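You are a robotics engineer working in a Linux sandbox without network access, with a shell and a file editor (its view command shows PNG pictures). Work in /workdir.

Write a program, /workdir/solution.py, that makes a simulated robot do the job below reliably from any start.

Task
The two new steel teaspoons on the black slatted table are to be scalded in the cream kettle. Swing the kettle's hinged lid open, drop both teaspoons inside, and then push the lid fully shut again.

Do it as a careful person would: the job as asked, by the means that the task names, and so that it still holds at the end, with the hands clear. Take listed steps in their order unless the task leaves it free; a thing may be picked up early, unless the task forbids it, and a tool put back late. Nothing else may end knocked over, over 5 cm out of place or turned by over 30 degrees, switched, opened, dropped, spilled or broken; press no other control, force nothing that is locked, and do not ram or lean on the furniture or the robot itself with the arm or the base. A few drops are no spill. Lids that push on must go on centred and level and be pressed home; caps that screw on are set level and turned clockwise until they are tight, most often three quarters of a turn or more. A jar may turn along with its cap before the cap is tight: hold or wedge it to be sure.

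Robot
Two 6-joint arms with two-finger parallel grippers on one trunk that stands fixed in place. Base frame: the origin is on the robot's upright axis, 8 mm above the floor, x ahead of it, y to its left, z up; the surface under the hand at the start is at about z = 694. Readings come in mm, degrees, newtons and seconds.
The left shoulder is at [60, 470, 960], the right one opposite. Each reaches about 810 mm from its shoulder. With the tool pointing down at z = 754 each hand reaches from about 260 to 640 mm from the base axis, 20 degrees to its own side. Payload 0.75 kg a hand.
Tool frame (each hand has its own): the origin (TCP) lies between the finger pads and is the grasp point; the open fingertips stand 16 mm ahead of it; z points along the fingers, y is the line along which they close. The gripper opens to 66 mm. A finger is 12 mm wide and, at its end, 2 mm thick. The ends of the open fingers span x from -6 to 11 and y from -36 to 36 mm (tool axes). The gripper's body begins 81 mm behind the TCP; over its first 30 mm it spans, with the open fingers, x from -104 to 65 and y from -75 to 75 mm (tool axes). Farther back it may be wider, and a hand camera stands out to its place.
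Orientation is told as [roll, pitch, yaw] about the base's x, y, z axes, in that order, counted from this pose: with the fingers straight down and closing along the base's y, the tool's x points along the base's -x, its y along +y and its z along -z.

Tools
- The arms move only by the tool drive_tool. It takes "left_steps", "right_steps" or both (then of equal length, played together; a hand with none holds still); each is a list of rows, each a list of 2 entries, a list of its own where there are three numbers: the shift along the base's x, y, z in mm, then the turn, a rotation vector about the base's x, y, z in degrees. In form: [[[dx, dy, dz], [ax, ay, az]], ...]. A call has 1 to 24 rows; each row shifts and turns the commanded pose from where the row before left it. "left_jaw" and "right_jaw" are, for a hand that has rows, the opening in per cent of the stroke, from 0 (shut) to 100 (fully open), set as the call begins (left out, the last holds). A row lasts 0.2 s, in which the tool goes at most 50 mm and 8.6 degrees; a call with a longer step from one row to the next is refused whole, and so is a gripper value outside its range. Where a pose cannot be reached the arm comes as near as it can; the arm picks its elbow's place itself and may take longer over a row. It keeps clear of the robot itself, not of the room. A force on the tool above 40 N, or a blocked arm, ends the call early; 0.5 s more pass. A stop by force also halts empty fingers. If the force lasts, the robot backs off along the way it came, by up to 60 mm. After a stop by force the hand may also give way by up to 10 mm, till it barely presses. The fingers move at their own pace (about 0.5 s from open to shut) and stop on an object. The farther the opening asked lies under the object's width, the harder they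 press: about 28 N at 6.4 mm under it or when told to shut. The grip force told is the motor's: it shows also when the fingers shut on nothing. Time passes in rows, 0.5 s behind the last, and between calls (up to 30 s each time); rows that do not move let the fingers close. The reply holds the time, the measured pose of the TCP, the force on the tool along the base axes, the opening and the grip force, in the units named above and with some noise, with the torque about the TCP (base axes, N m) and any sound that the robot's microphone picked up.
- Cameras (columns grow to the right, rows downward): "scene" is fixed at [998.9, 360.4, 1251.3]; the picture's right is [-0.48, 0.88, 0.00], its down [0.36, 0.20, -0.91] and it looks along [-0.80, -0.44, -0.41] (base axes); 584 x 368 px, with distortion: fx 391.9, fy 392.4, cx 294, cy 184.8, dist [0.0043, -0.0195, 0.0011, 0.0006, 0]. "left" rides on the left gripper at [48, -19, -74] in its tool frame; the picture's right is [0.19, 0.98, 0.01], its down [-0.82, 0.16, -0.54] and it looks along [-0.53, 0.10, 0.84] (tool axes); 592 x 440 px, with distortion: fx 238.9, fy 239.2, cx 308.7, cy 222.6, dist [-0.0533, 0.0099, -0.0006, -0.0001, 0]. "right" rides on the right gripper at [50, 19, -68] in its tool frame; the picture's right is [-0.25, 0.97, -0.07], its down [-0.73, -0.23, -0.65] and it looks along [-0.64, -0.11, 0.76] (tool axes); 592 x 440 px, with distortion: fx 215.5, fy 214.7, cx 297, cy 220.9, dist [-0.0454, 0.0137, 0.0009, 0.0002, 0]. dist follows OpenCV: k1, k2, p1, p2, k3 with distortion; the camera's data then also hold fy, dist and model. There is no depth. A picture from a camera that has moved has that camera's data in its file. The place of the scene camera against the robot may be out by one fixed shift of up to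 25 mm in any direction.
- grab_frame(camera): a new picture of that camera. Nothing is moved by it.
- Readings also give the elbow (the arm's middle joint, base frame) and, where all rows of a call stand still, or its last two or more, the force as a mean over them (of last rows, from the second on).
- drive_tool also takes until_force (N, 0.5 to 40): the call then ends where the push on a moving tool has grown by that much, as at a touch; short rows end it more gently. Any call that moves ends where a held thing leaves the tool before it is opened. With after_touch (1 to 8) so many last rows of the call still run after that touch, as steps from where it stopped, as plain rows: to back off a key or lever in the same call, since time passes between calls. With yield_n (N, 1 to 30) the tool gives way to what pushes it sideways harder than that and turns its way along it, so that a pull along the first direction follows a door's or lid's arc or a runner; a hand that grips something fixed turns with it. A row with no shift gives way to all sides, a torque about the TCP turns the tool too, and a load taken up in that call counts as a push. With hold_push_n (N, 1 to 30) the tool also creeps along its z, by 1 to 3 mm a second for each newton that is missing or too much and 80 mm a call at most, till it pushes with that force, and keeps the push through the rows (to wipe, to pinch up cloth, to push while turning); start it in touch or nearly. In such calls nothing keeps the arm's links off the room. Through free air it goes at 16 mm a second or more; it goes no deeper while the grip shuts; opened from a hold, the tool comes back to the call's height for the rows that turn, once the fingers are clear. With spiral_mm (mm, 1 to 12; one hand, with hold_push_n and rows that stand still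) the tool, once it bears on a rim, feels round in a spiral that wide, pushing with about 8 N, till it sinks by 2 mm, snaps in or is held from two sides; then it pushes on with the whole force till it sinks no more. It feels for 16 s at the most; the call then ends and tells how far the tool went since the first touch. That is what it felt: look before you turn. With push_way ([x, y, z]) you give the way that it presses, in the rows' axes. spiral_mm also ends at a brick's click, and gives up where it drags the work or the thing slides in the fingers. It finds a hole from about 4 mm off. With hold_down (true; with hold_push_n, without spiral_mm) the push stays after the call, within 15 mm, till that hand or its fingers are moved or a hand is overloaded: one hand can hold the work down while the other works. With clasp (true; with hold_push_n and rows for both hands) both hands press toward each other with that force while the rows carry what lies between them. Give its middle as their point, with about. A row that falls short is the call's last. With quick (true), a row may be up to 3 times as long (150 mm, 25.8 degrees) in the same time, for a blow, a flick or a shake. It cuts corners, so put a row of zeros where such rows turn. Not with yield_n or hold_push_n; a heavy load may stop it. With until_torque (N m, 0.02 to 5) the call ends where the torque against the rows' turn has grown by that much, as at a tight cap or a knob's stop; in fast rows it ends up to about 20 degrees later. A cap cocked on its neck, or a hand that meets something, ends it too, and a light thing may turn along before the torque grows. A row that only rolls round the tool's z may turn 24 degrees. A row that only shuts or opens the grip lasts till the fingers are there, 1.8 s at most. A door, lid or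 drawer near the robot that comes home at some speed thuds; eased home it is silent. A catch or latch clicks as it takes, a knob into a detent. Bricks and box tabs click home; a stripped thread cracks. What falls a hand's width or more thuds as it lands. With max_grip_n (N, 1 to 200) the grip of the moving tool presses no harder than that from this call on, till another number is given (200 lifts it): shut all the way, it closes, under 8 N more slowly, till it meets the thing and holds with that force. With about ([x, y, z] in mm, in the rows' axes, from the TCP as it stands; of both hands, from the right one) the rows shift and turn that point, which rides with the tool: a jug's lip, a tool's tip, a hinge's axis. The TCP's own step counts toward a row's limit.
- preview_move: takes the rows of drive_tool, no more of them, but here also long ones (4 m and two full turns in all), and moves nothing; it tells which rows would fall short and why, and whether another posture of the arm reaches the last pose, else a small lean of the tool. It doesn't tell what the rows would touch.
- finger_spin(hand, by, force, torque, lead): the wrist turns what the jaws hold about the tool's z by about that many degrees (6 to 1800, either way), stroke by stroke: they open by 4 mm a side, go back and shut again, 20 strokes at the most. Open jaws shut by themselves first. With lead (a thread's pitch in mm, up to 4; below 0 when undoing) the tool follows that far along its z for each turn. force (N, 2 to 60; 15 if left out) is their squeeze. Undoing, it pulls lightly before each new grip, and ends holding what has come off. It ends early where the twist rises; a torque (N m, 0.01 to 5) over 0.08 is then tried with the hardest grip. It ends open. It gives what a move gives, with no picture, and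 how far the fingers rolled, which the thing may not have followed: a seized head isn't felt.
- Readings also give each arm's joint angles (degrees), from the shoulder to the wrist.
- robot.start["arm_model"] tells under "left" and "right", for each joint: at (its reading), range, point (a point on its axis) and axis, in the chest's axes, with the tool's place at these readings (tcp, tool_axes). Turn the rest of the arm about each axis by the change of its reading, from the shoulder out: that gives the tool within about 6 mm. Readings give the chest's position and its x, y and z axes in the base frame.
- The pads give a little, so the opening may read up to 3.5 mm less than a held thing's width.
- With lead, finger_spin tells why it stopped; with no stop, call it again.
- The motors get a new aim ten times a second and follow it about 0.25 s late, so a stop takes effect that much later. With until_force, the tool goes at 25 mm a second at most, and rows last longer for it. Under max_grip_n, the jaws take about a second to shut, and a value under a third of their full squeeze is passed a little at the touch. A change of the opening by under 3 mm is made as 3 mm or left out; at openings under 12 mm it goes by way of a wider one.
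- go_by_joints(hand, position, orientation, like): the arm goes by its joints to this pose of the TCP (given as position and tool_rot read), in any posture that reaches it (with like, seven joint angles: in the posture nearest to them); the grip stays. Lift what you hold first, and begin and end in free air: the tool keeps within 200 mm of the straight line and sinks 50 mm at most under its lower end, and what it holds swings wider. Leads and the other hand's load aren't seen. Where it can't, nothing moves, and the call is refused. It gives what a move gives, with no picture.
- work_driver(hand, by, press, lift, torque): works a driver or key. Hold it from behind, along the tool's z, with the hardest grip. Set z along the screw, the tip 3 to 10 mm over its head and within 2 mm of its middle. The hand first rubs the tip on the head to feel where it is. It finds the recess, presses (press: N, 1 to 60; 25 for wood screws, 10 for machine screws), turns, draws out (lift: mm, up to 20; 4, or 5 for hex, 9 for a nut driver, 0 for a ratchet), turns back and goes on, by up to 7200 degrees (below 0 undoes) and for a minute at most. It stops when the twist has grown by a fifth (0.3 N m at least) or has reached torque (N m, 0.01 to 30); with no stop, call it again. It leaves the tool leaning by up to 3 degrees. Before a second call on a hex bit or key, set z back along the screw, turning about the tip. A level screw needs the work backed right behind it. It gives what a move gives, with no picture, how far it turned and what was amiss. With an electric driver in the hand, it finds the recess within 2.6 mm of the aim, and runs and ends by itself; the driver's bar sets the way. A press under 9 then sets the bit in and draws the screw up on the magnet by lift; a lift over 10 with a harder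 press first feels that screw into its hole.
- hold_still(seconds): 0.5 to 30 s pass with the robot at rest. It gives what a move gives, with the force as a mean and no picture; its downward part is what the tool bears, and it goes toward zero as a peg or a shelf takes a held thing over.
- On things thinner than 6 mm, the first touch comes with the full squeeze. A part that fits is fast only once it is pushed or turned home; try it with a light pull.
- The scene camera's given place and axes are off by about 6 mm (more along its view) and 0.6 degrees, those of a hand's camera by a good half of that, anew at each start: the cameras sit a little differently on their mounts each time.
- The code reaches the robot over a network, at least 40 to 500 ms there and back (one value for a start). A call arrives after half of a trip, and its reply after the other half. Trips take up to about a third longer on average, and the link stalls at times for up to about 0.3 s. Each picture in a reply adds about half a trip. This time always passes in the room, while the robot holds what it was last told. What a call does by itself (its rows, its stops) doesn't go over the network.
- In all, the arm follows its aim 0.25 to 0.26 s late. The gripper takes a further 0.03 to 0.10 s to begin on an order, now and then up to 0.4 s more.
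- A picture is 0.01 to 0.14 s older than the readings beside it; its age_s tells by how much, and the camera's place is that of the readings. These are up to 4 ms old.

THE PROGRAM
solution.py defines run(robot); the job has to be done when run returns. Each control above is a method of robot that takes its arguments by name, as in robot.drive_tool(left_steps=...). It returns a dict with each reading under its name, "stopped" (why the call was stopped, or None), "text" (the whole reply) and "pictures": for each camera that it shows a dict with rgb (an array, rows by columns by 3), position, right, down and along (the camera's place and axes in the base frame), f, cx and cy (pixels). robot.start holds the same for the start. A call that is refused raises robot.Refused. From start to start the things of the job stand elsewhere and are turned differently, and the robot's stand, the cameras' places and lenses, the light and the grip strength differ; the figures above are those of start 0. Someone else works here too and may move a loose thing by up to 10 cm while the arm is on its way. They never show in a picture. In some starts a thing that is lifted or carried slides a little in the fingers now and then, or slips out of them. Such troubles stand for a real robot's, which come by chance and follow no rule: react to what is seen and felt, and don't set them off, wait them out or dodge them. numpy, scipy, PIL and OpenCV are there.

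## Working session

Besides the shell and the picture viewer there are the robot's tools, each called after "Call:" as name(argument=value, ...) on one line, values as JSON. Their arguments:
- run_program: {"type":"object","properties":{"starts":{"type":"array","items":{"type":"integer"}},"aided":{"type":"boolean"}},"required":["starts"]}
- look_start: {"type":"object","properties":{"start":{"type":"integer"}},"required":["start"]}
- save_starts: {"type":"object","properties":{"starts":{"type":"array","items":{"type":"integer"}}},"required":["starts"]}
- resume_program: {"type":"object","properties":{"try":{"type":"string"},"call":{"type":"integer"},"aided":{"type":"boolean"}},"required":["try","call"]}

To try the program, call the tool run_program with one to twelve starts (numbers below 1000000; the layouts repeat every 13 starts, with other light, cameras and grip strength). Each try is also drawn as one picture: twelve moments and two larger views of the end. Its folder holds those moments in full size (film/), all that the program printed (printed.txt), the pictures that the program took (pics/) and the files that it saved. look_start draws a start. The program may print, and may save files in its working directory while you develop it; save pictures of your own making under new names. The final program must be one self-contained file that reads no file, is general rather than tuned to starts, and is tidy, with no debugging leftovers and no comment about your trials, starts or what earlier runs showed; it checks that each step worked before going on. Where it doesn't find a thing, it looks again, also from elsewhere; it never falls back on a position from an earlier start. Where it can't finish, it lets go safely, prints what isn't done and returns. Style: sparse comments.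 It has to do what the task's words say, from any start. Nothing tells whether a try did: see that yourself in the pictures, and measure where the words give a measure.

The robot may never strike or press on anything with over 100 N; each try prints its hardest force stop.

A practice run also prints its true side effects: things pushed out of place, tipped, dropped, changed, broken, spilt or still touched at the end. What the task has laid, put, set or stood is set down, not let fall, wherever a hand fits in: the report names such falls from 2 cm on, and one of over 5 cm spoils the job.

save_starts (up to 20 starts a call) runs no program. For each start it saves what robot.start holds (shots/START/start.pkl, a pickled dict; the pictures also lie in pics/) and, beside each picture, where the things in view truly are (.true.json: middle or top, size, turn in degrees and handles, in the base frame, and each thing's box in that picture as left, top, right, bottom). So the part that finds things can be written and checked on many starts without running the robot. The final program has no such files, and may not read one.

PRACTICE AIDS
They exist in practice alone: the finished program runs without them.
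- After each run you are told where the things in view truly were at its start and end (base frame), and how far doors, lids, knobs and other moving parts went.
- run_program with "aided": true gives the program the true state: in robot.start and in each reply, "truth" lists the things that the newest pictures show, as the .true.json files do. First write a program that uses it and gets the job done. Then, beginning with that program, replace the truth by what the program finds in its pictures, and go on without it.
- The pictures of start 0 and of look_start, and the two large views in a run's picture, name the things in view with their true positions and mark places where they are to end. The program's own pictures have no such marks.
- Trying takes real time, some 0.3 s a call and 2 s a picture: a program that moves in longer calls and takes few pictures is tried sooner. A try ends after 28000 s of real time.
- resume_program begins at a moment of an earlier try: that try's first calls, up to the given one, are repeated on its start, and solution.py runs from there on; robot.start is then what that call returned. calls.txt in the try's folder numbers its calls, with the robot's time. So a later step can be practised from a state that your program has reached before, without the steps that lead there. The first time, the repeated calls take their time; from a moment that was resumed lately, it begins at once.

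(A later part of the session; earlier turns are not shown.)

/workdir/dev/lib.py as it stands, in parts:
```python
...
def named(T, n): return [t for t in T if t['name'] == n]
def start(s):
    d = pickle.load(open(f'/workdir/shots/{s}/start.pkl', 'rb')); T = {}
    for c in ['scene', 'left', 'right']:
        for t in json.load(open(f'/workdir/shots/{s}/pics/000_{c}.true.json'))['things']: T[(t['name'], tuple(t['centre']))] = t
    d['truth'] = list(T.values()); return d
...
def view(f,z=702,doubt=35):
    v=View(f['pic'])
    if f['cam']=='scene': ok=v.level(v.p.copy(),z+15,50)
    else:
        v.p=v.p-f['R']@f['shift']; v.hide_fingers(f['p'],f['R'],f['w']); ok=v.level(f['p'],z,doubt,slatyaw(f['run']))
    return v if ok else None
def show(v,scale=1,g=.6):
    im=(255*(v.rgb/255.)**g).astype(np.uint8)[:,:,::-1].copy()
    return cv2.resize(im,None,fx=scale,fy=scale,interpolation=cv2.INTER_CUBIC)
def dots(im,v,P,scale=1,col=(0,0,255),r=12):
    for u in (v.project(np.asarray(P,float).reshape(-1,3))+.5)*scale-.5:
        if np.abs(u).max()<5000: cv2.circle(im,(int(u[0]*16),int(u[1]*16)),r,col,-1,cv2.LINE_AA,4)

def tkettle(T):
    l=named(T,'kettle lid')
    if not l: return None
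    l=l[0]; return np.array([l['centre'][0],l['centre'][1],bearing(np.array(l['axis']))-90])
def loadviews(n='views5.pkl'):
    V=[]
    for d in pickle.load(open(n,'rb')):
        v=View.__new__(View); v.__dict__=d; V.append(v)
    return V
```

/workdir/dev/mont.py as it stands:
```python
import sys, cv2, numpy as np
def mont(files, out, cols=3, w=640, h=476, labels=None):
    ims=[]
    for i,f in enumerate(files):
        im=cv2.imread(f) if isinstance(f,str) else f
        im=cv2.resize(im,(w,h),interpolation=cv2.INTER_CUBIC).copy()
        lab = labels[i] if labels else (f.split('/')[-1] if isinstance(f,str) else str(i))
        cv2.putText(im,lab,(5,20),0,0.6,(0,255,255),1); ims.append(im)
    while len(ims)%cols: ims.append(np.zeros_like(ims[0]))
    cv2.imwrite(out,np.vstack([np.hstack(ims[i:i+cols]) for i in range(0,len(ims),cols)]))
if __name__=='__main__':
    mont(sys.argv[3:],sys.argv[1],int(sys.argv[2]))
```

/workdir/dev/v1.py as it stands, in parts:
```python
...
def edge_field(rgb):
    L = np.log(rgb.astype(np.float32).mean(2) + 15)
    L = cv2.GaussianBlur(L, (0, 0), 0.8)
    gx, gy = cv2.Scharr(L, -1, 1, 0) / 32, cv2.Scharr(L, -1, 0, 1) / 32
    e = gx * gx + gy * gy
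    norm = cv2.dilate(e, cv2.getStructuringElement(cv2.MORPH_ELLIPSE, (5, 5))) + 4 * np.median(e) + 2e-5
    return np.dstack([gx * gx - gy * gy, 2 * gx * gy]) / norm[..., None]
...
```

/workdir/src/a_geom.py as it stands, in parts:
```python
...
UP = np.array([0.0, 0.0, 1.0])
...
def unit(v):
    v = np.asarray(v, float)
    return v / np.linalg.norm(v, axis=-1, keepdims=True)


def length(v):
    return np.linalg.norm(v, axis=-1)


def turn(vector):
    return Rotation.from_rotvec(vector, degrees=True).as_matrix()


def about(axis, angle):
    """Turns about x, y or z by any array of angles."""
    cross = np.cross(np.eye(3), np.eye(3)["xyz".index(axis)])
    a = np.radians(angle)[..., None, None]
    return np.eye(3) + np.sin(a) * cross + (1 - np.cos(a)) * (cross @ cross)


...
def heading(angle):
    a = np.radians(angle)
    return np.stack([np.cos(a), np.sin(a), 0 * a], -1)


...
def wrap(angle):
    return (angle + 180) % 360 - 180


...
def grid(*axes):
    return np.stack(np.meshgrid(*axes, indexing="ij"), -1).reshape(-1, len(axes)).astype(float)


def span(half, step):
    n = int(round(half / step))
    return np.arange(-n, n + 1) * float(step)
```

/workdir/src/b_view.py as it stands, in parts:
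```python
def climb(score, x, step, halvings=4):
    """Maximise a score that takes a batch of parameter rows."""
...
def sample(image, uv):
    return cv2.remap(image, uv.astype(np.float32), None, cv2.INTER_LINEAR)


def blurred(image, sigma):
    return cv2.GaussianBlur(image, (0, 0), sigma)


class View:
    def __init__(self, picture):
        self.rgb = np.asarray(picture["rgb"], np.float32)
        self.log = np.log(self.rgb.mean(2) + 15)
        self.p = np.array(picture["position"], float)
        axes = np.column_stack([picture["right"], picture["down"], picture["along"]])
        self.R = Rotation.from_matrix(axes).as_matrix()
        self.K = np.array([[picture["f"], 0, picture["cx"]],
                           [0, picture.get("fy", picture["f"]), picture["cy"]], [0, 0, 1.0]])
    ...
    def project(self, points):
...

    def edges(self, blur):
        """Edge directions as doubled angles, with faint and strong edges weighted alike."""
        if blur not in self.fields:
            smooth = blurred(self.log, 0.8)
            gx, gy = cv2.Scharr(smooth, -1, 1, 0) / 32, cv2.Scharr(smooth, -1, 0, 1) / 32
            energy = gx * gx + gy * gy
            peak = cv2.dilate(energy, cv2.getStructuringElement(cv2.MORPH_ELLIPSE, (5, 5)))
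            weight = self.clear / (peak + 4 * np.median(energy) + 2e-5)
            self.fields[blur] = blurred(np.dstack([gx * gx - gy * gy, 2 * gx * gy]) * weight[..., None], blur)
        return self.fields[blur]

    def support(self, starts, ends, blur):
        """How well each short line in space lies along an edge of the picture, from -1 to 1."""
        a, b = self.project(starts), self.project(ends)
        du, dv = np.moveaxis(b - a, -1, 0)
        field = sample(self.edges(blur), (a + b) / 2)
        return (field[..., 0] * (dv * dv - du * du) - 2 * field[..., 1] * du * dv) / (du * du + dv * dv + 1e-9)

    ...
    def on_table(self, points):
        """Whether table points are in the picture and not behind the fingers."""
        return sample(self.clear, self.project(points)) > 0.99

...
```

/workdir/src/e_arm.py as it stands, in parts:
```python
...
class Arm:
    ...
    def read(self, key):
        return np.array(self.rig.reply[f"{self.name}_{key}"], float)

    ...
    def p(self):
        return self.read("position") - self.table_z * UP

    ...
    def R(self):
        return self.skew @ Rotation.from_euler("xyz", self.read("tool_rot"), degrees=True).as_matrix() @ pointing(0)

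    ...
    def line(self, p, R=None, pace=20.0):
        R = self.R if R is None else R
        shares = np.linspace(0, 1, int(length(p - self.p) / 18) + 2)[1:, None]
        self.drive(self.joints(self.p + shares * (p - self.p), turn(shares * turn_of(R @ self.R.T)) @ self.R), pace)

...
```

```bash
cd /workdir && cat dev/lib.py dev/rec.py dev/x0.py dev/x4.py; cat dev/t9.py
```

```text
import glob, pickle, json, sys, os
sys.path.insert(0,'/workdir/dev')
from mont import mont
exec(''.join(open(f).read() for f in sorted(glob.glob('/workdir/src/*.py'))))
np.set_printoptions(suppress=True,linewidth=220,precision=2)
def tool_R(rpy): return Rotation.from_euler('xyz', rpy, degrees=True).as_matrix() @ pointing(0)
def named(T, n): return [t for t in T if t['name'] == n]
def start(s):
    d = pickle.load(open(f'/workdir/shots/{s}/start.pkl', 'rb')); T = {}
    for c in ['scene', 'left', 'right']:
        for t in json.load(open(f'/workdir/shots/{s}/pics/000_{c}.true.json'))['things']: T[(t['name'], tuple(t['centre']))] = t
    d['truth'] = list(T.values()); return d
def frames(run):
    log=pickle.load(open(f'/workdir/runs/{run}/log.pkl','rb')); last=None; out=[]; shift={}
    for i,(n,kw,o) in enumerate(log):
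        if 'left_position' in o: last=o
        if n=='grab_frame':
            h=kw['camera']; f=dict(i=i,cam=h,pic=o['pictures'][h],st=last,truth=o.get('truth'),truth0=log[0][2].get('truth'),run=run,cal=False)
            if h!='scene':
                f['p'],f['R'],f['w']=np.array(last[h+'_position']),tool_R(last[h+'_tool_rot']),last[h+'_gripper_width']
                if h not in shift:
                    if f['w']>60: shift[h]=View(f['pic']).finger_shift(f['p'],f['R'],f['w'])[0]
                    continue
                f['shift']=shift[h]
            out.append(f)
    return out
_Y={}
def slatyaw(run):
    if run not in _Y:
        v=View(pickle.load(open(f'/workdir/runs/{run}/log.pkl','rb'))[0][2]['pictures']['scene']); v.level(v.p.copy(),717,50); _Y[run]=v.slat_yaw
    return _Y[run]
def view(f,z=702,doubt=35):
    v=View(f['pic'])
    if f['cam']=='scene': ok=v.level(v.p.copy(),z+15,50)
    else:
        v.p=v.p-f['R']@f['shift']; v.hide_fingers(f['p'],f['R'],f['w']); ok=v.level(f['p'],z,doubt,slatyaw(f['run']))
    return v if ok else None
def show(v,scale=1,g=.6):
    im=(255*(v.rgb/255.)**g).astype(np.uint8)[:,:,::-1].copy()
    return cv2.resize(im,None,fx=scale,fy=scale,interpolation=cv2.INTER_CUBIC)
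def dots(im,v,P,scale=1,col=(0,0,255),r=12):
    for u in (v.project(np.asarray(P,float).reshape(-1,3))+.5)*scale-.5:
        if np.abs(u).max()<5000: cv2.circle(im,(int(u[0]*16),int(u[1]*16)),r,col,-1,cv2.LINE_AA,4)

def tkettle(T):
    l=named(T,'kettle lid')
    if not l: return None
    l=l[0]; return np.array([l['centre'][0],l['centre'][1],bearing(np.array(l['axis']))-90])
def loadviews(n='views5.pkl'):
    V=[]
    for d in pickle.load(open(n,'rb')):
        v=View.__new__(View); v.__dict__=d; V.append(v)
    return V


_run = run
class _Rec:
    def __init__(s, r):
        s._r = r; s.start = r.start; s.Refused = r.Refused; s.log = [('start', {}, r.start)]
    def __getattr__(s, n):
        f = getattr(s._r, n)
        def g(**kw):
            o = f(**kw); s.log.append((n, kw, o))
            if o.get('stopped'): print('   [%d] STOP' % (len(s.log) - 1), o['stopped'][:150])
            for k, v in o.items():
                if any(w in k for w in ('sound', 'short', 'heard', 'micro')): print('   [%d]' % (len(s.log) - 1), k, v)
            return o
        return g
def run(robot):
    import pickle
    global _R
    _R = _Rec(robot)
    try: _run(_R)
    finally: pickle.dump(_R.log, open('log.pkl', 'wb'))

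np.set_printoptions(suppress=True,linewidth=220,precision=1)
class Rig:
    quiet=False
    def __init__(s,robot):
        s.robot=robot; s.reply=robot.start
        s.table_z=[t for t in robot.start['truth'] if t['name']=='kettle'][0]['foot_top_z'][0]
        s.see(robot.start); s.arms=[Arm(s,'left'),Arm(s,'right')]
    def from_things(s,P,a):
        o=[b for b in s.arms if b is not a][0]
        return np.minimum(s.kettle.distance(P),from_balls(P,*o.balls(o.q,o.opening)))
    def see(s,o=None):
        o=o or s.robot.grab_frame(camera='scene'); s.T=o['truth']
        l=[t for t in s.T if t['name']=='kettle lid'][0]; yaw=bearing(np.array(l['axis']))-90
        c=np.array(l['pivot'])-HINGE[0]*heading(yaw); s.kettle=Kettle(c[0],c[1],yaw,l['now'])
        s.quiet or print('   truth',l['pivot'],round(yaw,1),l['now'],l['handles'])
def run(robot):
    try: go(robot)
    except Trouble as e: print('TROUBLE',e)
def go(robot):
    Rig.quiet=True; rig=Rig(robot)
    def park(b): b.travel(np.array([330,540*b.side,420.]),pointing(75*b.side,20))
    for b in rig.arms: park(b)
    for _ in range(2):
        rig.see(); k=rig.kettle; c,a,h,L,handle,RL=plan_opening(rig.arms,k)
        def hp(): k=rig.kettle; return k.p+k.R@(HANDLE if handle else SPOUT)-RL@(HANDLE_IN_TOOL if handle else FINGERTIP)
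        L.grip(0); L.travel(hp()+45*UP,RL); robot.hold_still(seconds=1); rig.see()
        if length(rig.kettle.p-k.p)<10: break
        print('moved')
    pL=hp(); L.settle(pL+18*UP,RL,3); L.settle(pL+2*UP,RL)
    p,R=knob_pose(k,h,0); a.travel(p-50*R[:,2],R); a.grip(45)
    for i in range(8):
        L.strain(-4,pL)
        if L.read('wrist_force')[2]>16: break
    for ge in (.2,.2,.4,.1,.4):
        GIVE[2]=ge
        rig.see(); p,R=knob_pose(rig.kettle,h,0); a.settle(p-20*R[:,2],R,3); a.settle(p,R); a.grip(0); p0=a.p; out=[]
        for i in range(12):
            a.strain(2,p0); out.append('%.0f/%.0f'%(a.read('wrist_force')@heading(a.q[0]),a.read('wrist_force')[2]))
            if a.p[2]-p0[2]>2.5: break
        rig.see(); print(ge,'steps',i+1,a.p-p0,'lid',rig.kettle.lid,' '.join(out),a.read('wrist_torque').round(2).tolist())
        for j in range((i+2)//3): a.strain(-6,p0)
        a.grip(45); p,R=knob_pose(rig.kettle,h,0); a.line(p,R)
        for j in range(8):
            a.strain(-3,p0)
            if a.read('wrist_force')[2]>16: break
    a.line(a.p+40*UP); L.line(L.p+60*UP)
from lib import *
from scipy.optimize import minimize
V=[v for v in loadviews() if v.k is not None and (v.cam=='scene' or (v.cam=='right' and v.p[2]>290) or (v.cam=='left' and 300<v.p[2]<345))]
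def arc(r,z,a): return heading(a)*np.reshape(r,(-1,1))+z*UP
def parts(name,m,cam):
    D=np.hypot(*cam[:2]); az=bearing(cam)
    if name=='lid': return [arc(m[1],m[2],np.linspace(-138,138,50))+[m[0],0,0]]
    if name=='cut': return [np.linspace([m[0],-33,m[1]],[m[0],33,m[1]],14)]
    if name=='knob': return [arc(m[1],m[2],np.linspace(0,360,25))+[m[0],0,0]]
    if name in('spout','inner'):
        a=np.linspace(-38,38,25); g=np.exp(-(a/m[2])**2); return [arc(m[0]+m[1]*g,m[3],180+a)+(m[4]*g)[:,None]*UP]
    if name=='body':
        r0,z0,r1,z1=m; rH=r0+(r1-r0)*(cam[2]-z0)/(z1-z0); d=np.degrees(np.arccos(min(rH/D,.999)))
        a=arc(r0,z0,az+np.linspace(-d,d,20)); b=arc(r1,z1,az+np.linspace(-d,d,16))
        return [a,b,np.linspace(a[0],b[0],15),np.linspace(a[-1],b[-1],15)]
    if name=='hinge': return [np.linspace([m[0],-13,m[1]],[m[0],13,m[1]],6)]
    if name in('arm','grip'):
        A,B=(np.array([66,0,m[0]]),np.array([102,0,m[1]])) if name=='arm' else (np.array([m[0],0,150]),np.array([m[1],0,75]))
        n=unit(np.cross(B-A,cam-A))*m[2]; return [np.linspace(A+n,B+n,8),np.linspace(A-n,B-n,8)]
M=dict(lid=[-1,57.5,199],cut=[-46,200],knob=[-16.5,10.5,222],spout=[57,25,18,196,0],inner=[53,25,18,196,0],body=[76,22,57,192],hinge=[61,199],arm=[178,178,10],grip=[124,119,10])
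def sc(v,k,names,M,blur):
    Rk=turn(k[2]*UP); o=np.array([k[0],k[1],0]); cam=(v.p-o)@Rk
    L=[l@Rk.T+o for n in names for l in parts(n,M[n],cam)]
    return v.support(np.vstack([l[:-1] for l in L])[None],np.vstack([l[1:] for l in L])[None],blur).mean()
for v in V:
    v.f=v.k.copy()
    if v.cam=='scene':
        G=v.k+grid(span(24,3),span(24,3),[0]); v.f=G[np.argmax([sc(v,k,['body','lid'],M,1.5) for k in G])]
for blur in (2,1.2,.6,.6):
    for v in V:
        v.fields.clear()
        r=minimize(lambda k:-sc(v,k,M,M,blur),v.f,method='Nelder-Mead',options=dict(initial_simplex=np.vstack([v.f,v.f+np.eye(3)*blur]),xatol=.05,fatol=1e-3)); v.f=r.x; v.s=-r.fun
    for n in M:
        m=np.array(M[n],float); W=[v for v in V if v.cam=='right' or n in('body','arm','grip','knob')]
        r=minimize(lambda m:-np.mean([sc(v,v.f,[n],{n:m},blur) for v in W]),m,method='Nelder-Mead',options=dict(initial_simplex=np.vstack([m,m+np.eye(len(m))*blur]),xatol=.05,fatol=1e-3)); M[n]=r.x
        if blur<1: print(n,r.x,round(-r.fun,2),end='; ')
    print()
for c in('scene','right','left'):
    E=np.array([v.f-v.k for v in V if v.cam==c]); E2=np.array([(v.f-v.k)@turn(v.k[2]*UP) for v in V if v.cam==c]); print(c,E.mean(0),E2.mean(0),E.std(0),np.sort([v.s for v in V if v.cam==c]))
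ims=[]
for v in [V[i] for i in (0,1,4,5,8,11,15,19)]:
    im=show(v,3); k=v.f; Rk=turn(k[2]*UP); o=np.array([k[0],k[1],0])
    P=np.vstack([l for n in M for l in parts(n,M[n],(v.p-o)@Rk)])@Rk.T+o; dots(im,v,P,3)
    u=v.project(P)*3; c=(u.min(0)+u.max(0))/2; w=int(np.ptp(u,axis=0).max()*1.1); ims.append(cv2.getRectSubPix(im,(w,w),tuple(c)))
mont(ims,'m1.png',4,450,450)
```

View /workdir/start0/pics/000_scene.png

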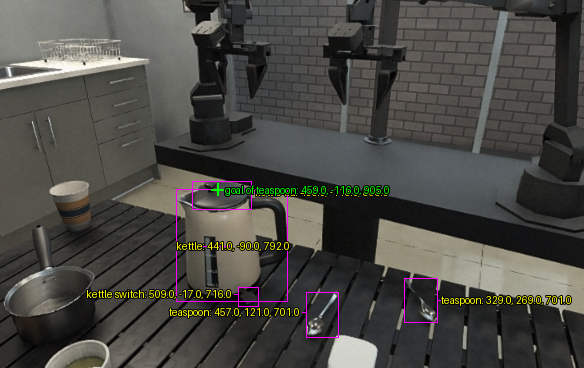

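View /workdir/dev/m1.png

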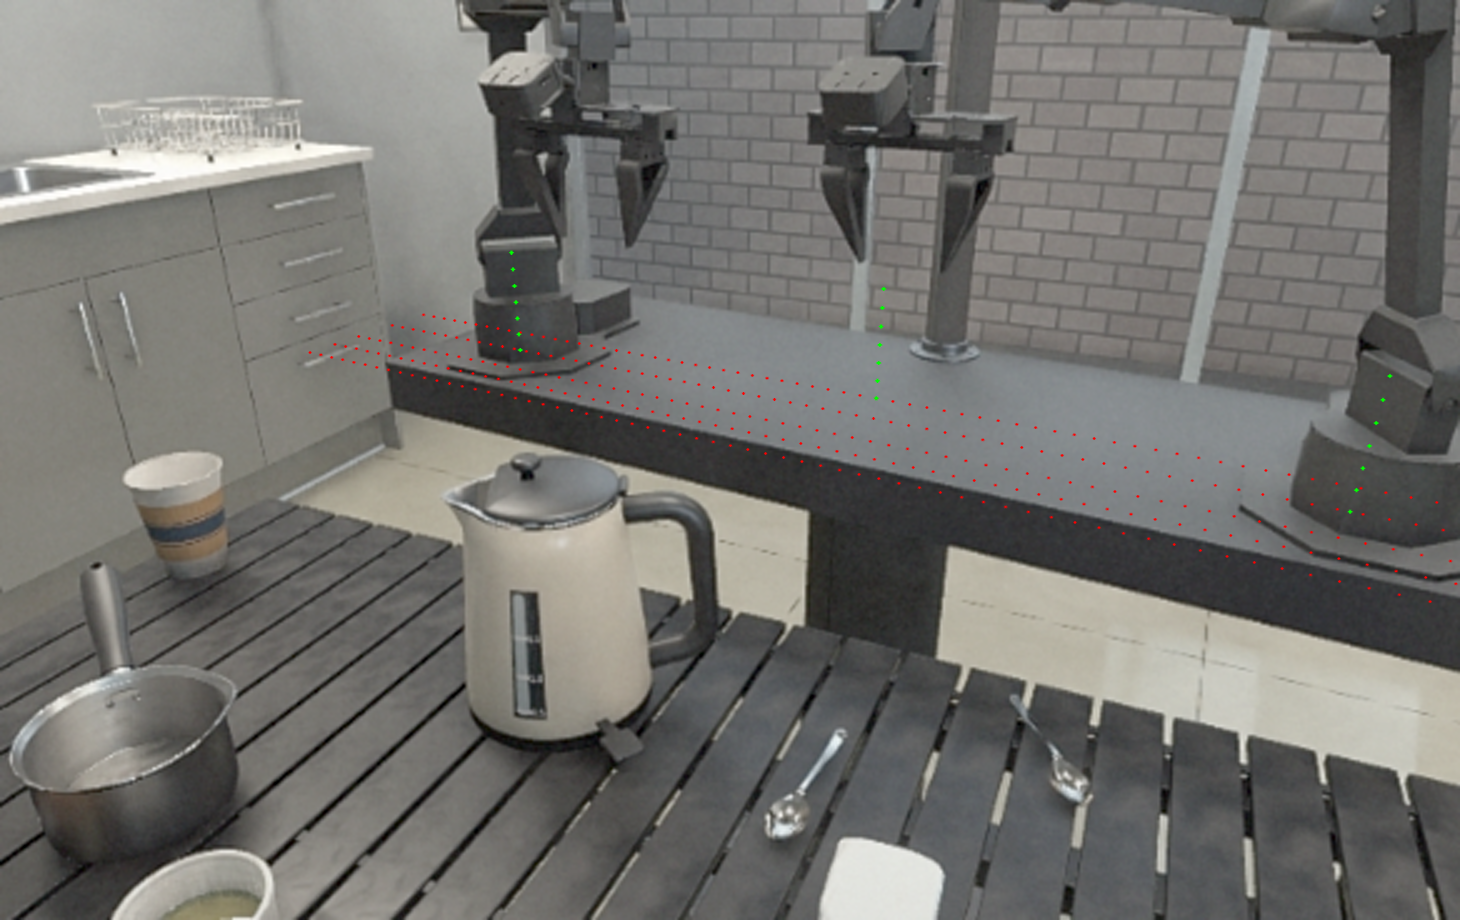

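```bash
cd /workdir/dev && cat mont.py v1.py && cat > t14.py <<'E'
from lib import *
for s in range(13):
    d=start(s); k=tkettle(d['truth'])
    print(s,'kettle',k.round(0),[ (np.round(t['centre']).tolist(),round(t.get('turn',t.get('yaw',0)))) for t in d['truth'] if 'teaspoon' in t['name']])
print(start(0)['truth'])
E
python t14.py
```

```text
import sys, cv2, numpy as np
def mont(files, out, cols=3, w=640, h=476, labels=None):
    ims=[]
    for i,f in enumerate(files):
        im=cv2.imread(f) if isinstance(f,str) else f
        im=cv2.resize(im,(w,h),interpolation=cv2.INTER_CUBIC).copy()
        lab = labels[i] if labels else (f.split('/')[-1] if isinstance(f,str) else str(i))
        cv2.putText(im,lab,(5,20),0,0.6,(0,255,255),1); ims.append(im)
    while len(ims)%cols: ims.append(np.zeros_like(ims[0]))
    cv2.imwrite(out,np.vstack([np.hstack(ims[i:i+cols]) for i in range(0,len(ims),cols)]))
if __name__=='__main__':
    mont(sys.argv[3:],sys.argv[1],int(sys.argv[2]))
from vis0 import *
from scipy.optimize import least_squares, minimize
np.set_printoptions(suppress=True,linewidth=200,precision=2)
def edge_field(rgb):
    L = np.log(rgb.astype(np.float32).mean(2) + 15)
    L = cv2.GaussianBlur(L, (0, 0), 0.8)
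    gx, gy = cv2.Scharr(L, -1, 1, 0) / 32, cv2.Scharr(L, -1, 0, 1) / 32
    e = gx * gx + gy * gy
    norm = cv2.dilate(e, cv2.getStructuringElement(cv2.MORPH_ELLIPSE, (5, 5))) + 4 * np.median(e) + 2e-5
    return np.dstack([gx * gx - gy * gy, 2 * gx * gy]) / norm[..., None]
def sample(img, uv):
    return cv2.remap(img, uv.astype(np.float32), None, cv2.INTER_LINEAR)
def support(field, a, b):
    t = b - a
    f = sample(field, (a + b) / 2)
    return -(f[..., 0] * (t[..., 0] ** 2 - t[..., 1] ** 2) + 2 * f[..., 1] * t[..., 0] * t[..., 1]) / ((t ** 2).sum(-1) + 1e-9)
def grid(*axes):
    return np.stack(np.meshgrid(*axes, indexing='ij'), -1).reshape(-1, len(axes))
def climb(score, x, step, rounds=4):
    moves = grid(*[[0, -1, 1]] * len(x)) * step
    for _ in range(40):
        s = score(x + moves); i = s.argmax(); x = x + moves[i]
        if i == 0:
            moves = moves / 2; rounds -= 1
            if not rounds: break
    return x, s[i]
def toolcam(pic, p, R):
    c = Cam(pic); c.p = (c.p - p) @ R; c.R = R.T @ c.R; c.field = edge_field(c.rgb); return c
0 kettle [ 456. -113. -237.] [([457.0, 121.0, 701.0], 3), ([329.0, 269.0, 701.0], 35)]
1 kettle [ 367. -168.   31.] [([359.0, 71.0, 712.0], -68), ([365.0, 280.0, 712.0], -1)]
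2 kettle [ 501. -285.   75.] [([417.0, -25.0, 710.0], 49), ([413.0, 162.0, 710.0], -50)]
3 kettle [ 485.  -35. -104.] [([382.0, 187.0, 712.0], -56), ([306.0, 234.0, 712.0], -86)]
4 kettle [ 496. -257. -263.] [([365.0, 91.0, 704.0], -18), ([452.0, 241.0, 704.0], 119)]
5 kettle [488. -12. -90.] [([318.0, 114.0, 712.0], -79), ([382.0, 246.0, 712.0], -74)]
6 kettle [ 437. -203.  -13.] [([435.0, -49.0, 718.0], -26), ([437.0, 118.0, 718.0], -42)]
7 kettle [ 401.  -64. -200.] [([297.0, 100.0, 705.0], -11), ([419.0, 200.0, 705.0], -106)]
8 kettle [ 544.  -94. -118.] [([391.0, 62.0, 714.0], -35), ([431.0, 274.0, 714.0], 73)]
9 kettle [ 354. -170.  -18.] [([399.0, 3.0, 711.0], 18), ([376.0, 108.0, 711.0], -37)]
10 kettle [ 450. -201.   83.] [([370.0, 98.0, 699.0], 104), ([421.0, 276.0, 699.0], -101)]
11 kettle [ 418. -245. -177.] [([388.0, 4.0, 716.0], 156), ([508.0, 23.0, 716.0], -98)]
12 kettle [ 409. -189.  -89.] [([392.0, 54.0, 712.0], -32), ([353.0, 176.0, 712.0], 26)]
[{'name': 'kettle lid', 'centre': [456.0, -113.0, 893.0], 'handles': [[466.0, -127.0, 916.0]], 'moves': 'turns', 'axis': [-0.84, -0.55, 0.0], 'pivot': [425.0, -65.0, 893.0], 'now': -0.0, 'shut_open': [0.0, 82.0], 'box': [291, 169, 353, 236]}, {'name': 'teaspoon', 'centre': [457.0, 121.0, 701.0], 'size': [140.0, 29.0, 14.0], 'yaw': 3.0, 'tilt': 0, 'foot_top_z': [694.0, 708.0], 'handles': [[437.0, 120.0, 701.0]], 'box': [421, 90, 439, 160]}, {'name': 'kettle', 'centre': [441.0, -90.0, 792.0], 'size': [219.0, 156.0, 196.0], 'yaw': 123.0, 'tilt': 0, 'foot_top_z': [694.0, 890.0], 'handles': [[390.0, -11.0, 807.0]], 'box': [279, 107, 408, 235]}, {'name': 'teaspoon', 'centre': [329.0, 269.0, 701.0], 'size': [140.0, 29.0, 14.0], 'yaw': 35.0, 'tilt': 0, 'foot_top_z': [694.0, 708.0], 'handles': [[313.0, 258.0, 701.0]], 'box':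 [531, -4, 563, 69]}, {'name': 'kettle switch', 'centre': [509.0, -17.0, 716.0], 'handles': [[511.0, -12.0, 720.0]], 'moves': 'turns', 'axis': [-0.89, 0.45, 0.0], 'pivot': [491.0, -52.0, 716.0], 'now': -0.0, 'shut_open': [0.0, 14.0]}]
```

```bash
cd /workdir/dev && cat t8.py t10.py; cat > t15.py <<'E'
from lib import *
V=loadviews()
print(len(V)); print([k for k in V[0].__dict__])
for v in V[:22]: print(v.run,v.cam,v.p,v.R[:,2])
E
python t15.py
```

```text
from lib import *
V=[]
for s in range(1,13):
    for f in frames(f'005_start{s}'):
        v=view(f); v.k=tkettle(f['truth']); v.cam=f['cam']; v.name=f"{s}.{f['i']}"; v.truth=f['truth']; v.rgb=v.rgb.astype(np.uint8); V.append(v)
pickle.dump([v.__dict__ for v in V],open('views5.pkl','wb'))
ims=[]
for z in (196,222):
  for v in [v for v in V if v.cam=='right' and 350<v.p[2]<395][:5]:
    g=grid(span(100,.5),span(100,.5),[z]).reshape(401,401,3).transpose(1,0,2)
    im=sample(show(v,g=.5),v.project(g@turn(v.k[2]*UP).T+[*v.k[:2],0])); im[::40,::4]=im[::4,::40]=(0,255,255); ims.append(im)
mont(ims,'m1.png',5,400,400)
from lib import *
exec(open('arm0.py').read())
class Rb: pass
for s in range(1,13):
    log=pickle.load(open(f'/workdir/runs/005_start{s}/log.pkl','rb'))
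    r=Rb(); r.start=log[0][2]; rig=Rig(r)
    for h in ('left','right'):
        rig.reply=r.start; a=Arm(rig,h); p,R=a.p,a.R; E=[];D=[]
        for n,kw,o in log:
            if h+'_steps' in kw:
                Q=[a.joints(p,R)]
                for d,w in kw[h+'_steps']:
                    if np.abs(d).max()>0: p=p+d; R=turn(w)@R; Q.append(a.joints(p,R))
                if len(Q)<2: continue
                rig.reply=o; E.append(Q[-1]-a.joints(a.p,a.R)); D.append(Q[-1]-Q[-2])
        E=np.array(E);D=np.array(D)
        if s==1: print(np.hstack([E,D]))
        hi=np.array([np.median(E[D[:,j]>.5,j]) if (D[:,j]>.5).any() else np.nan for j in range(6)]); lo=np.array([np.median(E[D[:,j]<-.5,j]) if (D[:,j]<-.5).any() else np.nan for j in range(6)])
        print(s,h,(hi-lo)/2,(hi+lo)/2)
d=start(0); v=View(d['pictures']['scene']); v.level(v.p.copy(),717,50)
for uv in ([160,147],[400,200],[583,240]):
    r=v.rays([uv])[0]
    print([ (v.p+r*(z-v.p[2])/r[2]).round() for z in (100,120,139,160)])
im=show(v,2.5)
for x in (0,60,120,160,200): dots(im,v,np.linspace([x,-700,139],[x,700,139],71),2.5)
dots(im,v,np.linspace([60,-470,139],[60,-470,266],7),2.5,(0,255,0),24);dots(im,v,np.linspace([60,470,139],[60,470,266],7),2.5,(0,255,0),24);dots(im,v,np.linspace([0,0,139],[0,0,266],7),2.5,(0,255,0),24)
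cv2.imwrite('m1.png',im)
112
['rgb', 'log', 'p', 'R', 'K', 'dist', 'clear', 'fields', 'widest', 'gap_at', 'slat_yaw', 'skew', 'table_z', 'k', 'cam', 'name', 'truth']Traceback (most recent call last):
  File "/workdir/dev/t15.py", line 4, in <module>
    for v in V[:22]: print(v.run,v.cam,v.p,v.R[:,2])
                           ^^^^^
AttributeError: 'View' object has no attribute 'run'
```

```bash
cd /workdir/dev && cat > t15.py <<'E'
from lib import *
V=loadviews()
for v in V[:20]: print(v.name,v.cam,v.p,v.R[:,2],len(named(v.truth,'teaspoon')))
ims=[];L=[]
for v in V:
    for t in named(v.truth,'teaspoon'):
        c=np.array([*t['centre'][:2],0])
        if v.cam!='scene' and length(v.p-c)<230:
            g=grid(span(90,.4),span(30,.4),[7]).reshape(451,151,3).transpose(1,0,2)
            im=sample(show(v,g=.6),v.project(g@turn(t['yaw']*UP).T+c)); im[::25,::25]=(0,255,255); ims.append(im); L.append(v.name+' %d'%v.p[2])
print(len(ims)); mont(ims[:36],'m1.png',4,451,151,L)
E
python t15.py
```

```text
1.15 scene [ 967.7  -314.4   533.03] [-0.83  0.41 -0.38] 2
1.17 right [ 274.31 -244.74  440.56] [ 0.56  0.27 -0.79] 2
1.19 right [ 302.81 -211.95  381.03] [ 0.56  0.27 -0.78] 2
1.21 right [ 320.92 -200.41  333.84] [ 0.56  0.28 -0.78] 2
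1.25 left [309.95 237.08 398.69] [ 0.66  0.01 -0.75] 2
1.27 left [388.25 346.16 324.9 ] [ 0.18 -0.81 -0.55] 2
1.30 left [314.99 139.06 204.81] [ 0.42 -0.53 -0.74] 2
1.32 left [313.03 140.51 128.94] [ 0.42 -0.52 -0.74] 2
1.36 left [281.84 268.96 210.06] [ 0.66  0.16 -0.73] 2
1.38 left [283.62 265.7  128.09] [ 0.63  0.17 -0.75] 2
2.15 scene [1238.4   208.3   516.79] [-0.93 -0.2  -0.31] 2
2.17 right [ 384.12 -316.07  436.36] [ 0.56  0.06 -0.83] 2
2.19 right [ 422.95 -298.31  374.59] [ 0.56  0.07 -0.83] 2
2.21 right [ 445.39 -290.13  330.03] [ 0.56  0.07 -0.82] 2
2.25 left [324.12 238.61 397.67] [ 0.6   0.03 -0.8 ] 2
2.27 left [396.4  340.53 324.67] [ 0.18 -0.8  -0.57] 2
2.31 right [351.56 -79.07 192.76] [ 0.55  0.45 -0.7 ] 2
2.33 right [352.39 -80.98 118.61] [ 0.54  0.44 -0.72] 2
2.38 left [359.91 208.44 199.92] [ 0.54 -0.34 -0.77] 2
2.40 left [353.48 212.51 131.02] [ 0.53 -0.33 -0.78] 2
52
```

View /workdir/dev/m1.png

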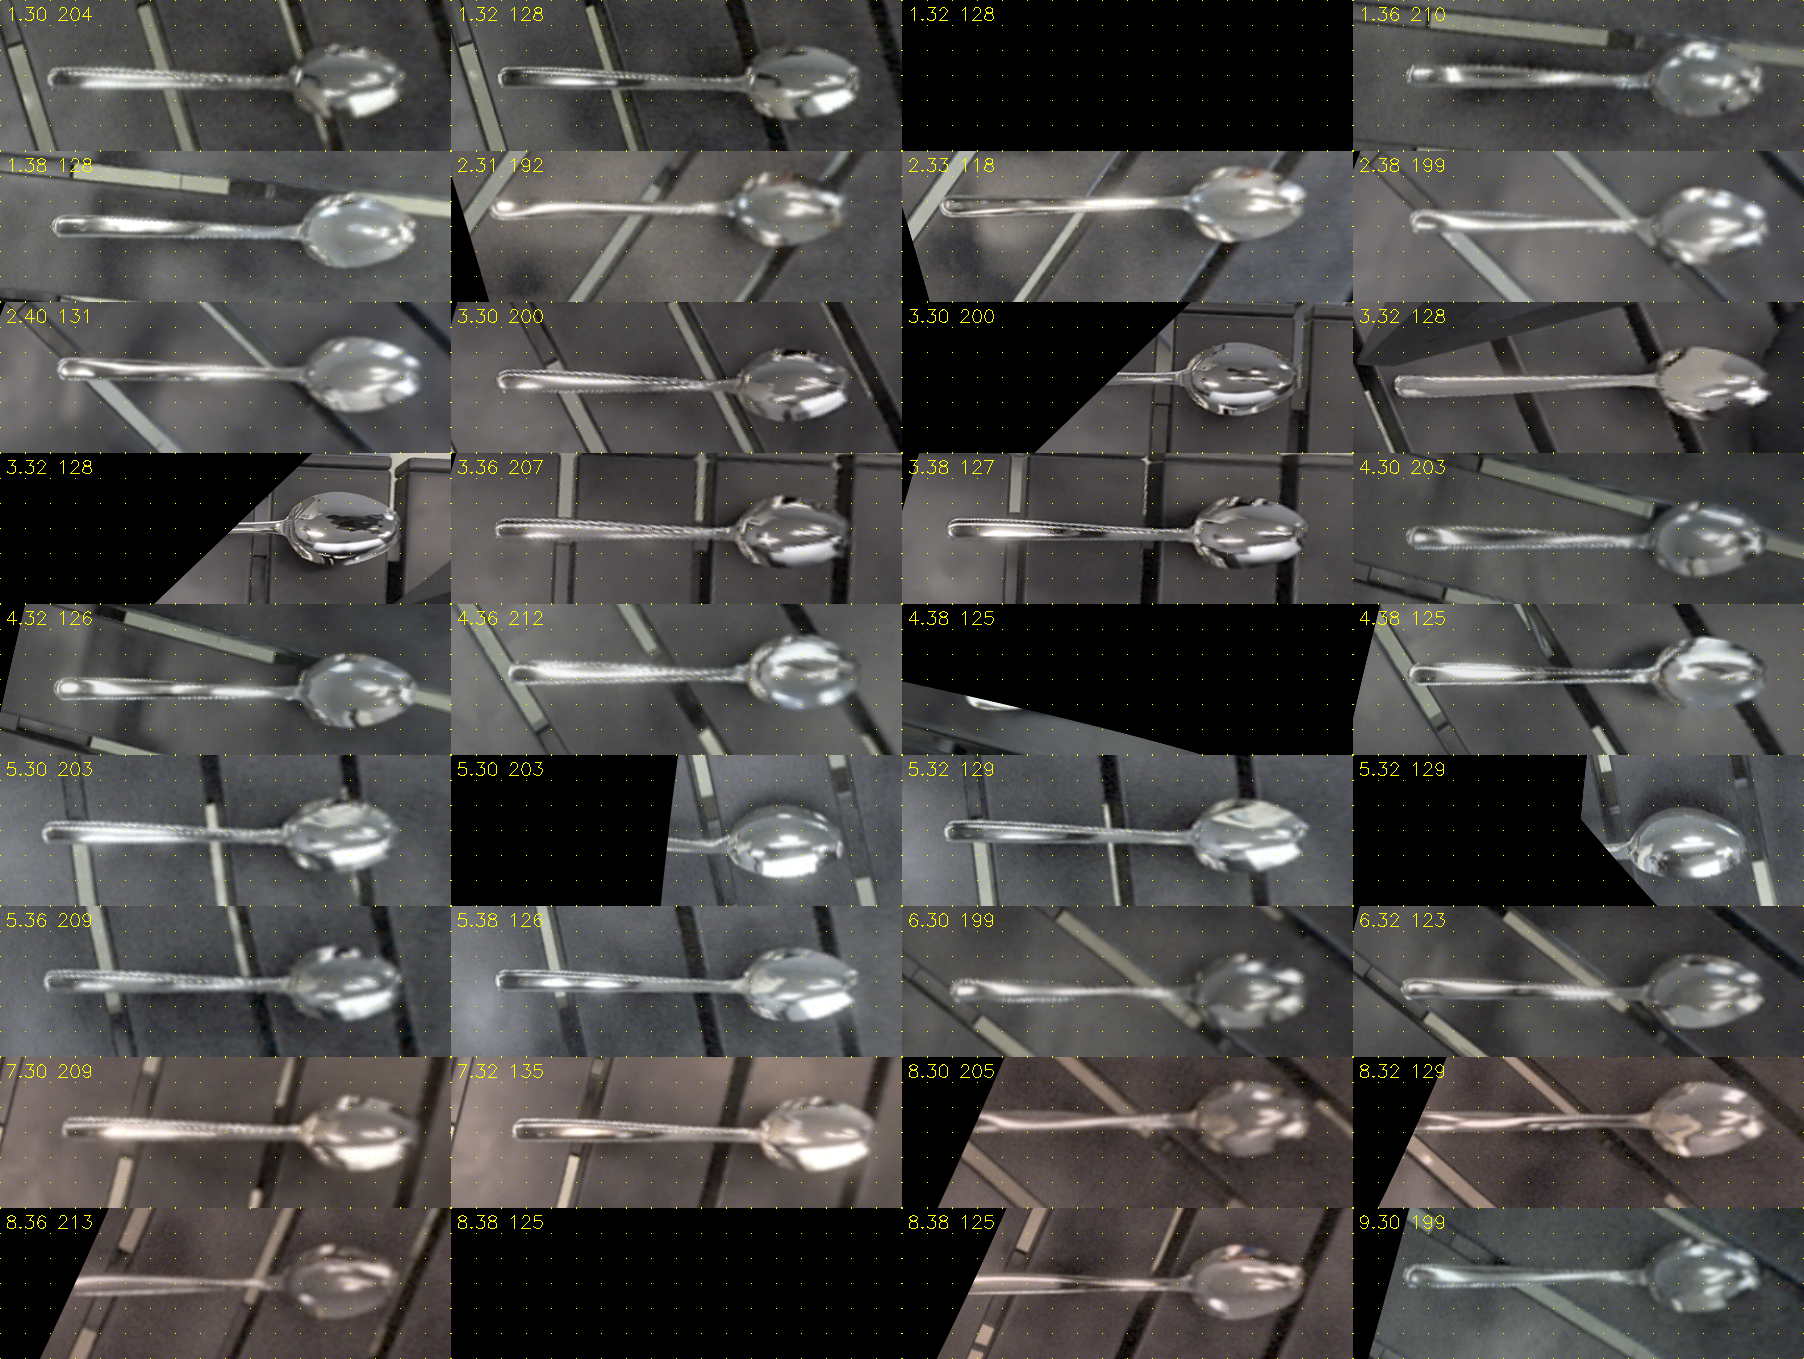

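```bash
cd /workdir/dev && cat > t16.py <<'E'
from lib import *
from scipy.optimize import minimize
V=loadviews(); S=[]
for v in V:
    for t in named(v.truth,'teaspoon'):
        c=np.array([*t['centre'][:2],0])
        if v.cam!='scene' and length(v.p-c)<300 and v.on_table((c+np.linspace(-75,75,9)[:,None]*heading(t['yaw']))[None]).all(): S.append([v,np.array([c[0],c[1],t['yaw']]),np.array([c[0],c[1],t['yaw']])])
print(len(S))
X=[-68,-55,-35,-15,5,15,25]
def parts(n,m):
    if n=='handle':
        x=np.linspace(-66,24,19); e=np.stack([x,np.interp(x,X,m[:7]),np.interp(x,X,m[7:])],1); return [e,e*[1,-1,1]]
    if n=='bowl':
        a=np.radians(np.linspace(-160,160,29)); return [np.stack([m[0]+m[1]*np.cos(a),m[2]*np.sin(a)*(1-m[5]/20*np.cos(a)),m[3]+m[4]*np.cos(a)],1)]
    if n=='end':
        return [heading(np.linspace(120,240,4))*4+[m[0],0,m[1]]]
M=dict(handle=[4.5,4.5,4,3.5,3,3,3,2,5,9,12,13,12,9],bowl=[48,22,14.5,8,0,1],end=[-66,2])
def sc(v,k,M,blur):
    L=[l@turn(k[2]*UP).T+[k[0],k[1],0] for n in M for l in parts(n,M[n])]
    return v.support(np.vstack([l[:-1] for l in L])[None],np.vstack([l[1:] for l in L])[None],blur).mean()
for blur in (2,1,.6,.6):
    for s in S:
        s[0].fields.clear()
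    for s in S:
        r=minimize(lambda k:-sc(s[0],k,M,blur),s[2],method='Nelder-Mead',options=dict(initial_simplex=np.vstack([s[2],s[2]+np.eye(3)*blur]),xatol=.05,fatol=1e-3)); s[2]=r.x
    if blur>1.5: continue
    for n in M:
        m=np.array(M[n],float)
        r=minimize(lambda m:-np.mean([sc(s[0],s[2],{n:m},blur) for s in S]),m,method='Nelder-Mead',options=dict(initial_simplex=np.vstack([m,m+np.eye(len(m))*blur]),xatol=.05,fatol=1e-3,maxfev=600)); M[n]=r.x
        print(n,r.x,round(-r.fun,2),end='; ')
    print()
E=np.array([(s[2]-s[1])@turn(s[1][2]*UP) for s in S]); print(E.mean(0),E.std(0),np.abs(E).max(0))
E
time python t16.py
```

```text
38
handle [ 4.43  4.47  3.98  2.98  2.31  2.28  3.24  2.48  5.22  8.62 12.32 12.18 13.16  9.67] 0.41; bowl [48.74 22.32 14.56  8.34  0.11  2.78] 0.3; end [-66.75   0.67] 0.22; 
handle [ 4.44  4.46  4.02  3.    2.31  2.27  3.17  2.59  4.91  8.35 12.47 12.14 13.76 10.05] 0.49; bowl [48.75 22.33 14.6   8.37  0.23  3.  ] 0.37; end [-66.9    0.82] 0.31; 
handle [ 4.43  4.46  4.05  3.02  2.3   2.3   3.24  2.82  4.46  7.98 12.38 12.23 14.23 10.34] 0.49; bowl [48.79 22.35 14.62  8.44  0.31  3.12] 0.37; end [-67.07   1.12] 0.33; 
[0.58 0.78 0.4 ] [2.79 2.98 1.02] [6.36 8.51 4.39]
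real	0m6.658s
user	0m6.637s
sys	0m0.196s
```

```bash
cd /workdir && python - <<'E'
s=open('src/b_view.py').read()
old=s[s.index('    def edges(self, blur):'):s.index('    def support(')]
new='''    def edges(self, blur):
        if blur not in self.fields:
            self.fields[blur] = blurred(edge_field(self.log, self.clear), blur)
        return self.fields[blur]

'''
s=s.replace(old,new)
s=s.replace('''class View:''','''def edge_field(image, clear):
    """Edge directions as doubled angles, with faint and strong edges weighted alike."""
    smooth = blurred(image, 0.8)
    gx, gy = cv2.Scharr(smooth, -1, 1, 0) / 32, cv2.Scharr(smooth, -1, 0, 1) / 32
    energy = gx * gx + gy * gy
    peak = cv2.dilate(energy, cv2.getStructuringElement(cv2.MORPH_ELLIPSE, (5, 5)))
    weight = clear / (peak + 4 * np.median(energy[clear > 0]) + 2e-5)
    return np.dstack([gx * gx - gy * gy, 2 * gx * gy]) * weight[..., None]


class View:''')
open('src/b_view.py','w').write(s.rstrip()+'\n')
E
cat > src/d_spoon.py <<'E'


# A teaspoon, in its own axes: x from its middle toward the bowl

SPOON_HALF = 70.0
# Half width and height above the table along the handle.
SPOON_HANDLE = np.array([[-68, -55, -35, -15, 5, 15, 25], [4.4, 4.4, 4, 3, 2.3, 2.3, 3.2], [2.6, 4.7, 8.2, 12, 13, 13.5, 10]])


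def spoon_outline():
    x = np.linspace(-66, 24, 19)
    side = np.stack([x, *(np.interp(x, SPOON_HANDLE[0], row) for row in SPOON_HANDLE[1:])], 1)
    oval = heading(np.linspace(-160, 160, 33))
    bowl = oval * [22.3, 14.6, 0] * (1 - oval[:, :1] * [0, 0.15, 0]) + [48.8, 0, 8.4]
    end = 4 * heading(np.linspace(120, 240, 4)) + [-67, 0, 1.5]
    return segments([bowl, side[::-1], side * [1, -1, 1], end])


def spoon_evidence(view, places, blur=0.6):
    """Edge support of the bowl and of the handle, and how much brighter each is than the table beside it."""
    starts, ends = spoon_outline()
    support = view.support(placed(starts, places), placed(ends, places), blur)
    outward = unit(np.cross(ends - starts, UP))
    inside = np.vstack([starts[:32] - 5 * outward[:32], starts[32:] * [1, 0.3, 1]])
    gleam = np.clip(3 * (sample(view.log, view.project(placed(inside, places)))
                         - sample(view.log, view.project(placed(starts + 6 * outward, places)))), -0.5, 1)
    gleam *= view.on_table(placed(starts + 6 * outward, places))
    return np.stack([part.mean(1) for values in (support, gleam) for part in (values[:, :32], values[:, 32:])], 1)


def spoon_candidates(view, middle, reach, count):
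    cell = 2.0
    xs, ys = middle[0] + span(reach[0] + 80, cell), middle[1] + span(reach[1] + 80, cell)
    table = grid(xs, ys, [8]).reshape(len(xs), len(ys), 3)
    clear = cv2.erode(view.on_table(table).astype(np.float32), np.ones((5, 5)))
    if not clear.any():
        return []
    flat = sample(view.log, view.project(table))
    ground = cv2.medianBlur((flat * 45).astype(np.uint8), 41) / np.float32(45)
    layers = blurred(np.dstack([edge_field(flat, clear), 0.5 * clear * np.clip(3 * (flat - ground), 0, 1)]), 0.8)
    starts, ends = spoon_outline()
    yaws, scores = np.arange(-180, 180, 5.0), []
    for yaw in yaws:
        shape = np.zeros((81, 81), np.uint8)
        cv2.fillPoly(shape, [np.round(16 * ((starts @ about("z", yaw).T)[:, 1::-1] / cell + 40)).astype(np.int32)], 255, cv2.LINE_AA, 4)
        shape = shape / np.float32(255)
        pattern = np.dstack([edge_field(shape, np.ones_like(shape)), 2 * (shape - blurred(shape, 4))])
        scores.append(cv2.matchTemplate(layers, pattern, cv2.TM_CCORR))
    best = np.max(scores, 0)
    i, j = np.nonzero((best == cv2.dilate(best, np.ones((15, 15)))) & (best > 1))
    places = np.stack([xs[i + 40], ys[j + 40], yaws[np.array(scores)[:, i, j].argmax(0)]], 1)
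    return places[np.argsort(-best[i, j])[:count]]
E
cat >> src/a_geom.py <<'E'
def segments(lines):
    return np.vstack([line[:-1] for line in lines]), np.vstack([line[1:] for line in lines])


def placed(points, places):
    """A thing's points for each row of x, y, yaw and, optionally, height."""
    places = np.atleast_2d(places)
    origins = np.column_stack([places[:, :2], places[:, 3:4].sum(1)])
    return origins[:, None] + points @ about("z", -places[:, 2])


E
cd dev && cat > t17.py <<'E'
from lib import *
import time
V=loadviews(); rows=[]; miss=[]
t0=time.time()
for v in V:
    T=np.array([[*t['centre'][:2],t['yaw']] for t in named(v.truth,'teaspoon')]).reshape(-1,3); got=set()
    for r,c in enumerate(spoon_candidates(v,[430,30],[210,430],8)):
        c,s=climb(lambda P:spoon_evidence(v,P,1.0)@[1,1,.3,.3],c,2.0)
        e=spoon_evidence(v,c[None])[0]
        ok=[i for i,t in enumerate(T) if length(t[:2]-c[:2])<35 and abs(wrap(t[2]-c[2]))<12]; got|=set(ok)
        near=any(length(t[:2]-c[:2])<110 for t in T)
        rows.append((v.name,v.cam,r,bool(ok),near,c,e))
    for i,t in enumerate(T):
        if i not in got and v.on_table(placed(spoon_outline()[0],t)).all(): miss.append((v.name,v.cam,t))
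    v.fields.clear()
print(time.time()-t0); print(miss); pickle.dump(rows,open('sp.pkl','wb'))
for cam in (['scene'],['left','right']):
  for ok in (True,False):
    E=np.array([r[6] for r in rows if r[3]==ok and r[1] in cam and (ok or not r[4])]); s=E@[1,1,.3,.3]
    print(cam,ok,len(E)); print(np.percentile(np.c_[E,s],[0,5,50,95,100],axis=0))
print([r[:3] for r in rows if r[3] and r[2]>2])
E
python t17.py
```

```text
123.02196168899536
[('1.15', 'scene', array([359.,  71., -68.])), ('1.25', 'left', array([365., 280.,  -1.])), ('2.15', 'scene', array([417., -25.,  49.])), ('3.25', 'left', array([306., 234., -86.])), ('4.25', 'left', array([452., 241., 119.])), ('5.25', 'left', array([382., 246., -74.])), ('7.25', 'left', array([ 419.,  200., -106.])), ('8.15', 'scene', array([431., 274.,  73.])), ('10.25', 'left', array([ 421.,  276., -101.])), ('12.25', 'left', array([353., 176.,  26.]))]
['scene'] True 22
[[0.13 0.21 0.24 0.42 0.74]
 [0.15 0.22 0.24 0.68 0.85]
 [0.23 0.33 0.68 0.9  0.99]
 [0.35 0.47 0.97 0.99 1.35]
 [0.39 0.51 1.   1.   1.44]]
['scene'] False 58
[[-0.09  0.01  0.   -0.23  0.39]
 [-0.04  0.06  0.07  0.13  0.47]
 [ 0.14  0.19  0.55  0.57  0.66]
 [ 0.34  0.37  0.87  0.91  0.84]
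 [ 0.36  0.46  0.94  0.97  1.11]]
['left', 'right'] True 115
[[-0.03  0.15  0.09  0.3   0.65]
 [ 0.21  0.27  0.63  0.58  1.06]
 [ 0.38  0.45  0.97  0.94  1.39]
 [ 0.53  0.58  1.    1.    1.57]
 [ 0.58  0.65  1.    1.    1.62]]
['left', 'right'] False 603
[[-0.15 -0.08 -0.24 -0.06  0.13]
 [-0.05  0.07  0.07  0.17  0.41]
 [ 0.08  0.32  0.47  0.74  0.8 ]
 [ 0.28  0.57  0.81  1.    1.04]
 [ 0.4   0.67  1.    1.    1.35]]
[('1.15', 'scene', 5), ('2.15', 'scene', 3), ('2.25', 'left', 6), ('2.31', 'right', 5), ('3.25', 'left', 4), ('3.27', 'left', 3), ('3.27', 'left', 7), ('3.36', 'left', 5), ('3.38', 'left', 4), ('4.38', 'left', 5), ('6.25', 'left', 5), ('7.15', 'scene', 6), ('7.21', 'right', 7), ('7.27', 'left', 6), ('8.17', 'right', 6), ('9.17', 'right', 4), ('9.19', 'right', 6), ('9.25', 'left', 4), ('9.30', 'left', 6), ('9.32', 'left', 3), ('10.15', 'scene', 3), ('10.15', 'scene', 4), ('10.21', 'right', 6), ('10.25', 'left', 3), ('10.40', 'left', 3), ('11.25', 'left', 5), ('12.15', 'scene', 5), ('12.30', 'left', 3), ('12.36', 'left', 3)]
```

```bash
cd /workdir/dev && cat > t18.py <<'E'
from lib import *
V={v.name:v for v in loadviews()}; rows=pickle.load(open('sp.pkl','rb'))
def crop(v,c,mark=True):
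    im=show(v,3); P=placed(spoon_outline()[0],c)[0]
    if mark: dots(im,v,P[::2],3)
    u=v.project(P)*3; m=(u.min(0)+u.max(0))/2; w=int(max(np.ptp(u,axis=0).max()*1.4,150)); return cv2.getRectSubPix(im,(min(w,1500),)*2,tuple(m))
F=sorted([r for r in rows if not r[3] and not r[4]],key=lambda r:-r[6]@[1,1,.3,.3])[:14]
T=sorted([r for r in rows if r[3] and r[1]!='scene'],key=lambda r:r[6]@[1,1,.3,.3])[:7]
M=[('1.15',[359.,  71., -68.]), ('1.25',[365., 280.,  -1.]), ('2.15',[417., -25.,  49.]), ('3.25',[306., 234., -86.]), ('4.25',[452., 241., 119.]), ('7.25',[ 419.,  200., -106.]), ('8.15',[431., 274.,  73.])]
mont([crop(V[r[0]],r[5]) for r in F+T]+[crop(V[n],np.array(c)) for n,c in M],'m1.png',7,260,260,[r[0]+' %.2f %.2f'%tuple(r[6][:2]) for r in F+T]+[n for n,c in M])
E
python t18.py
```

```text
(no output)
```

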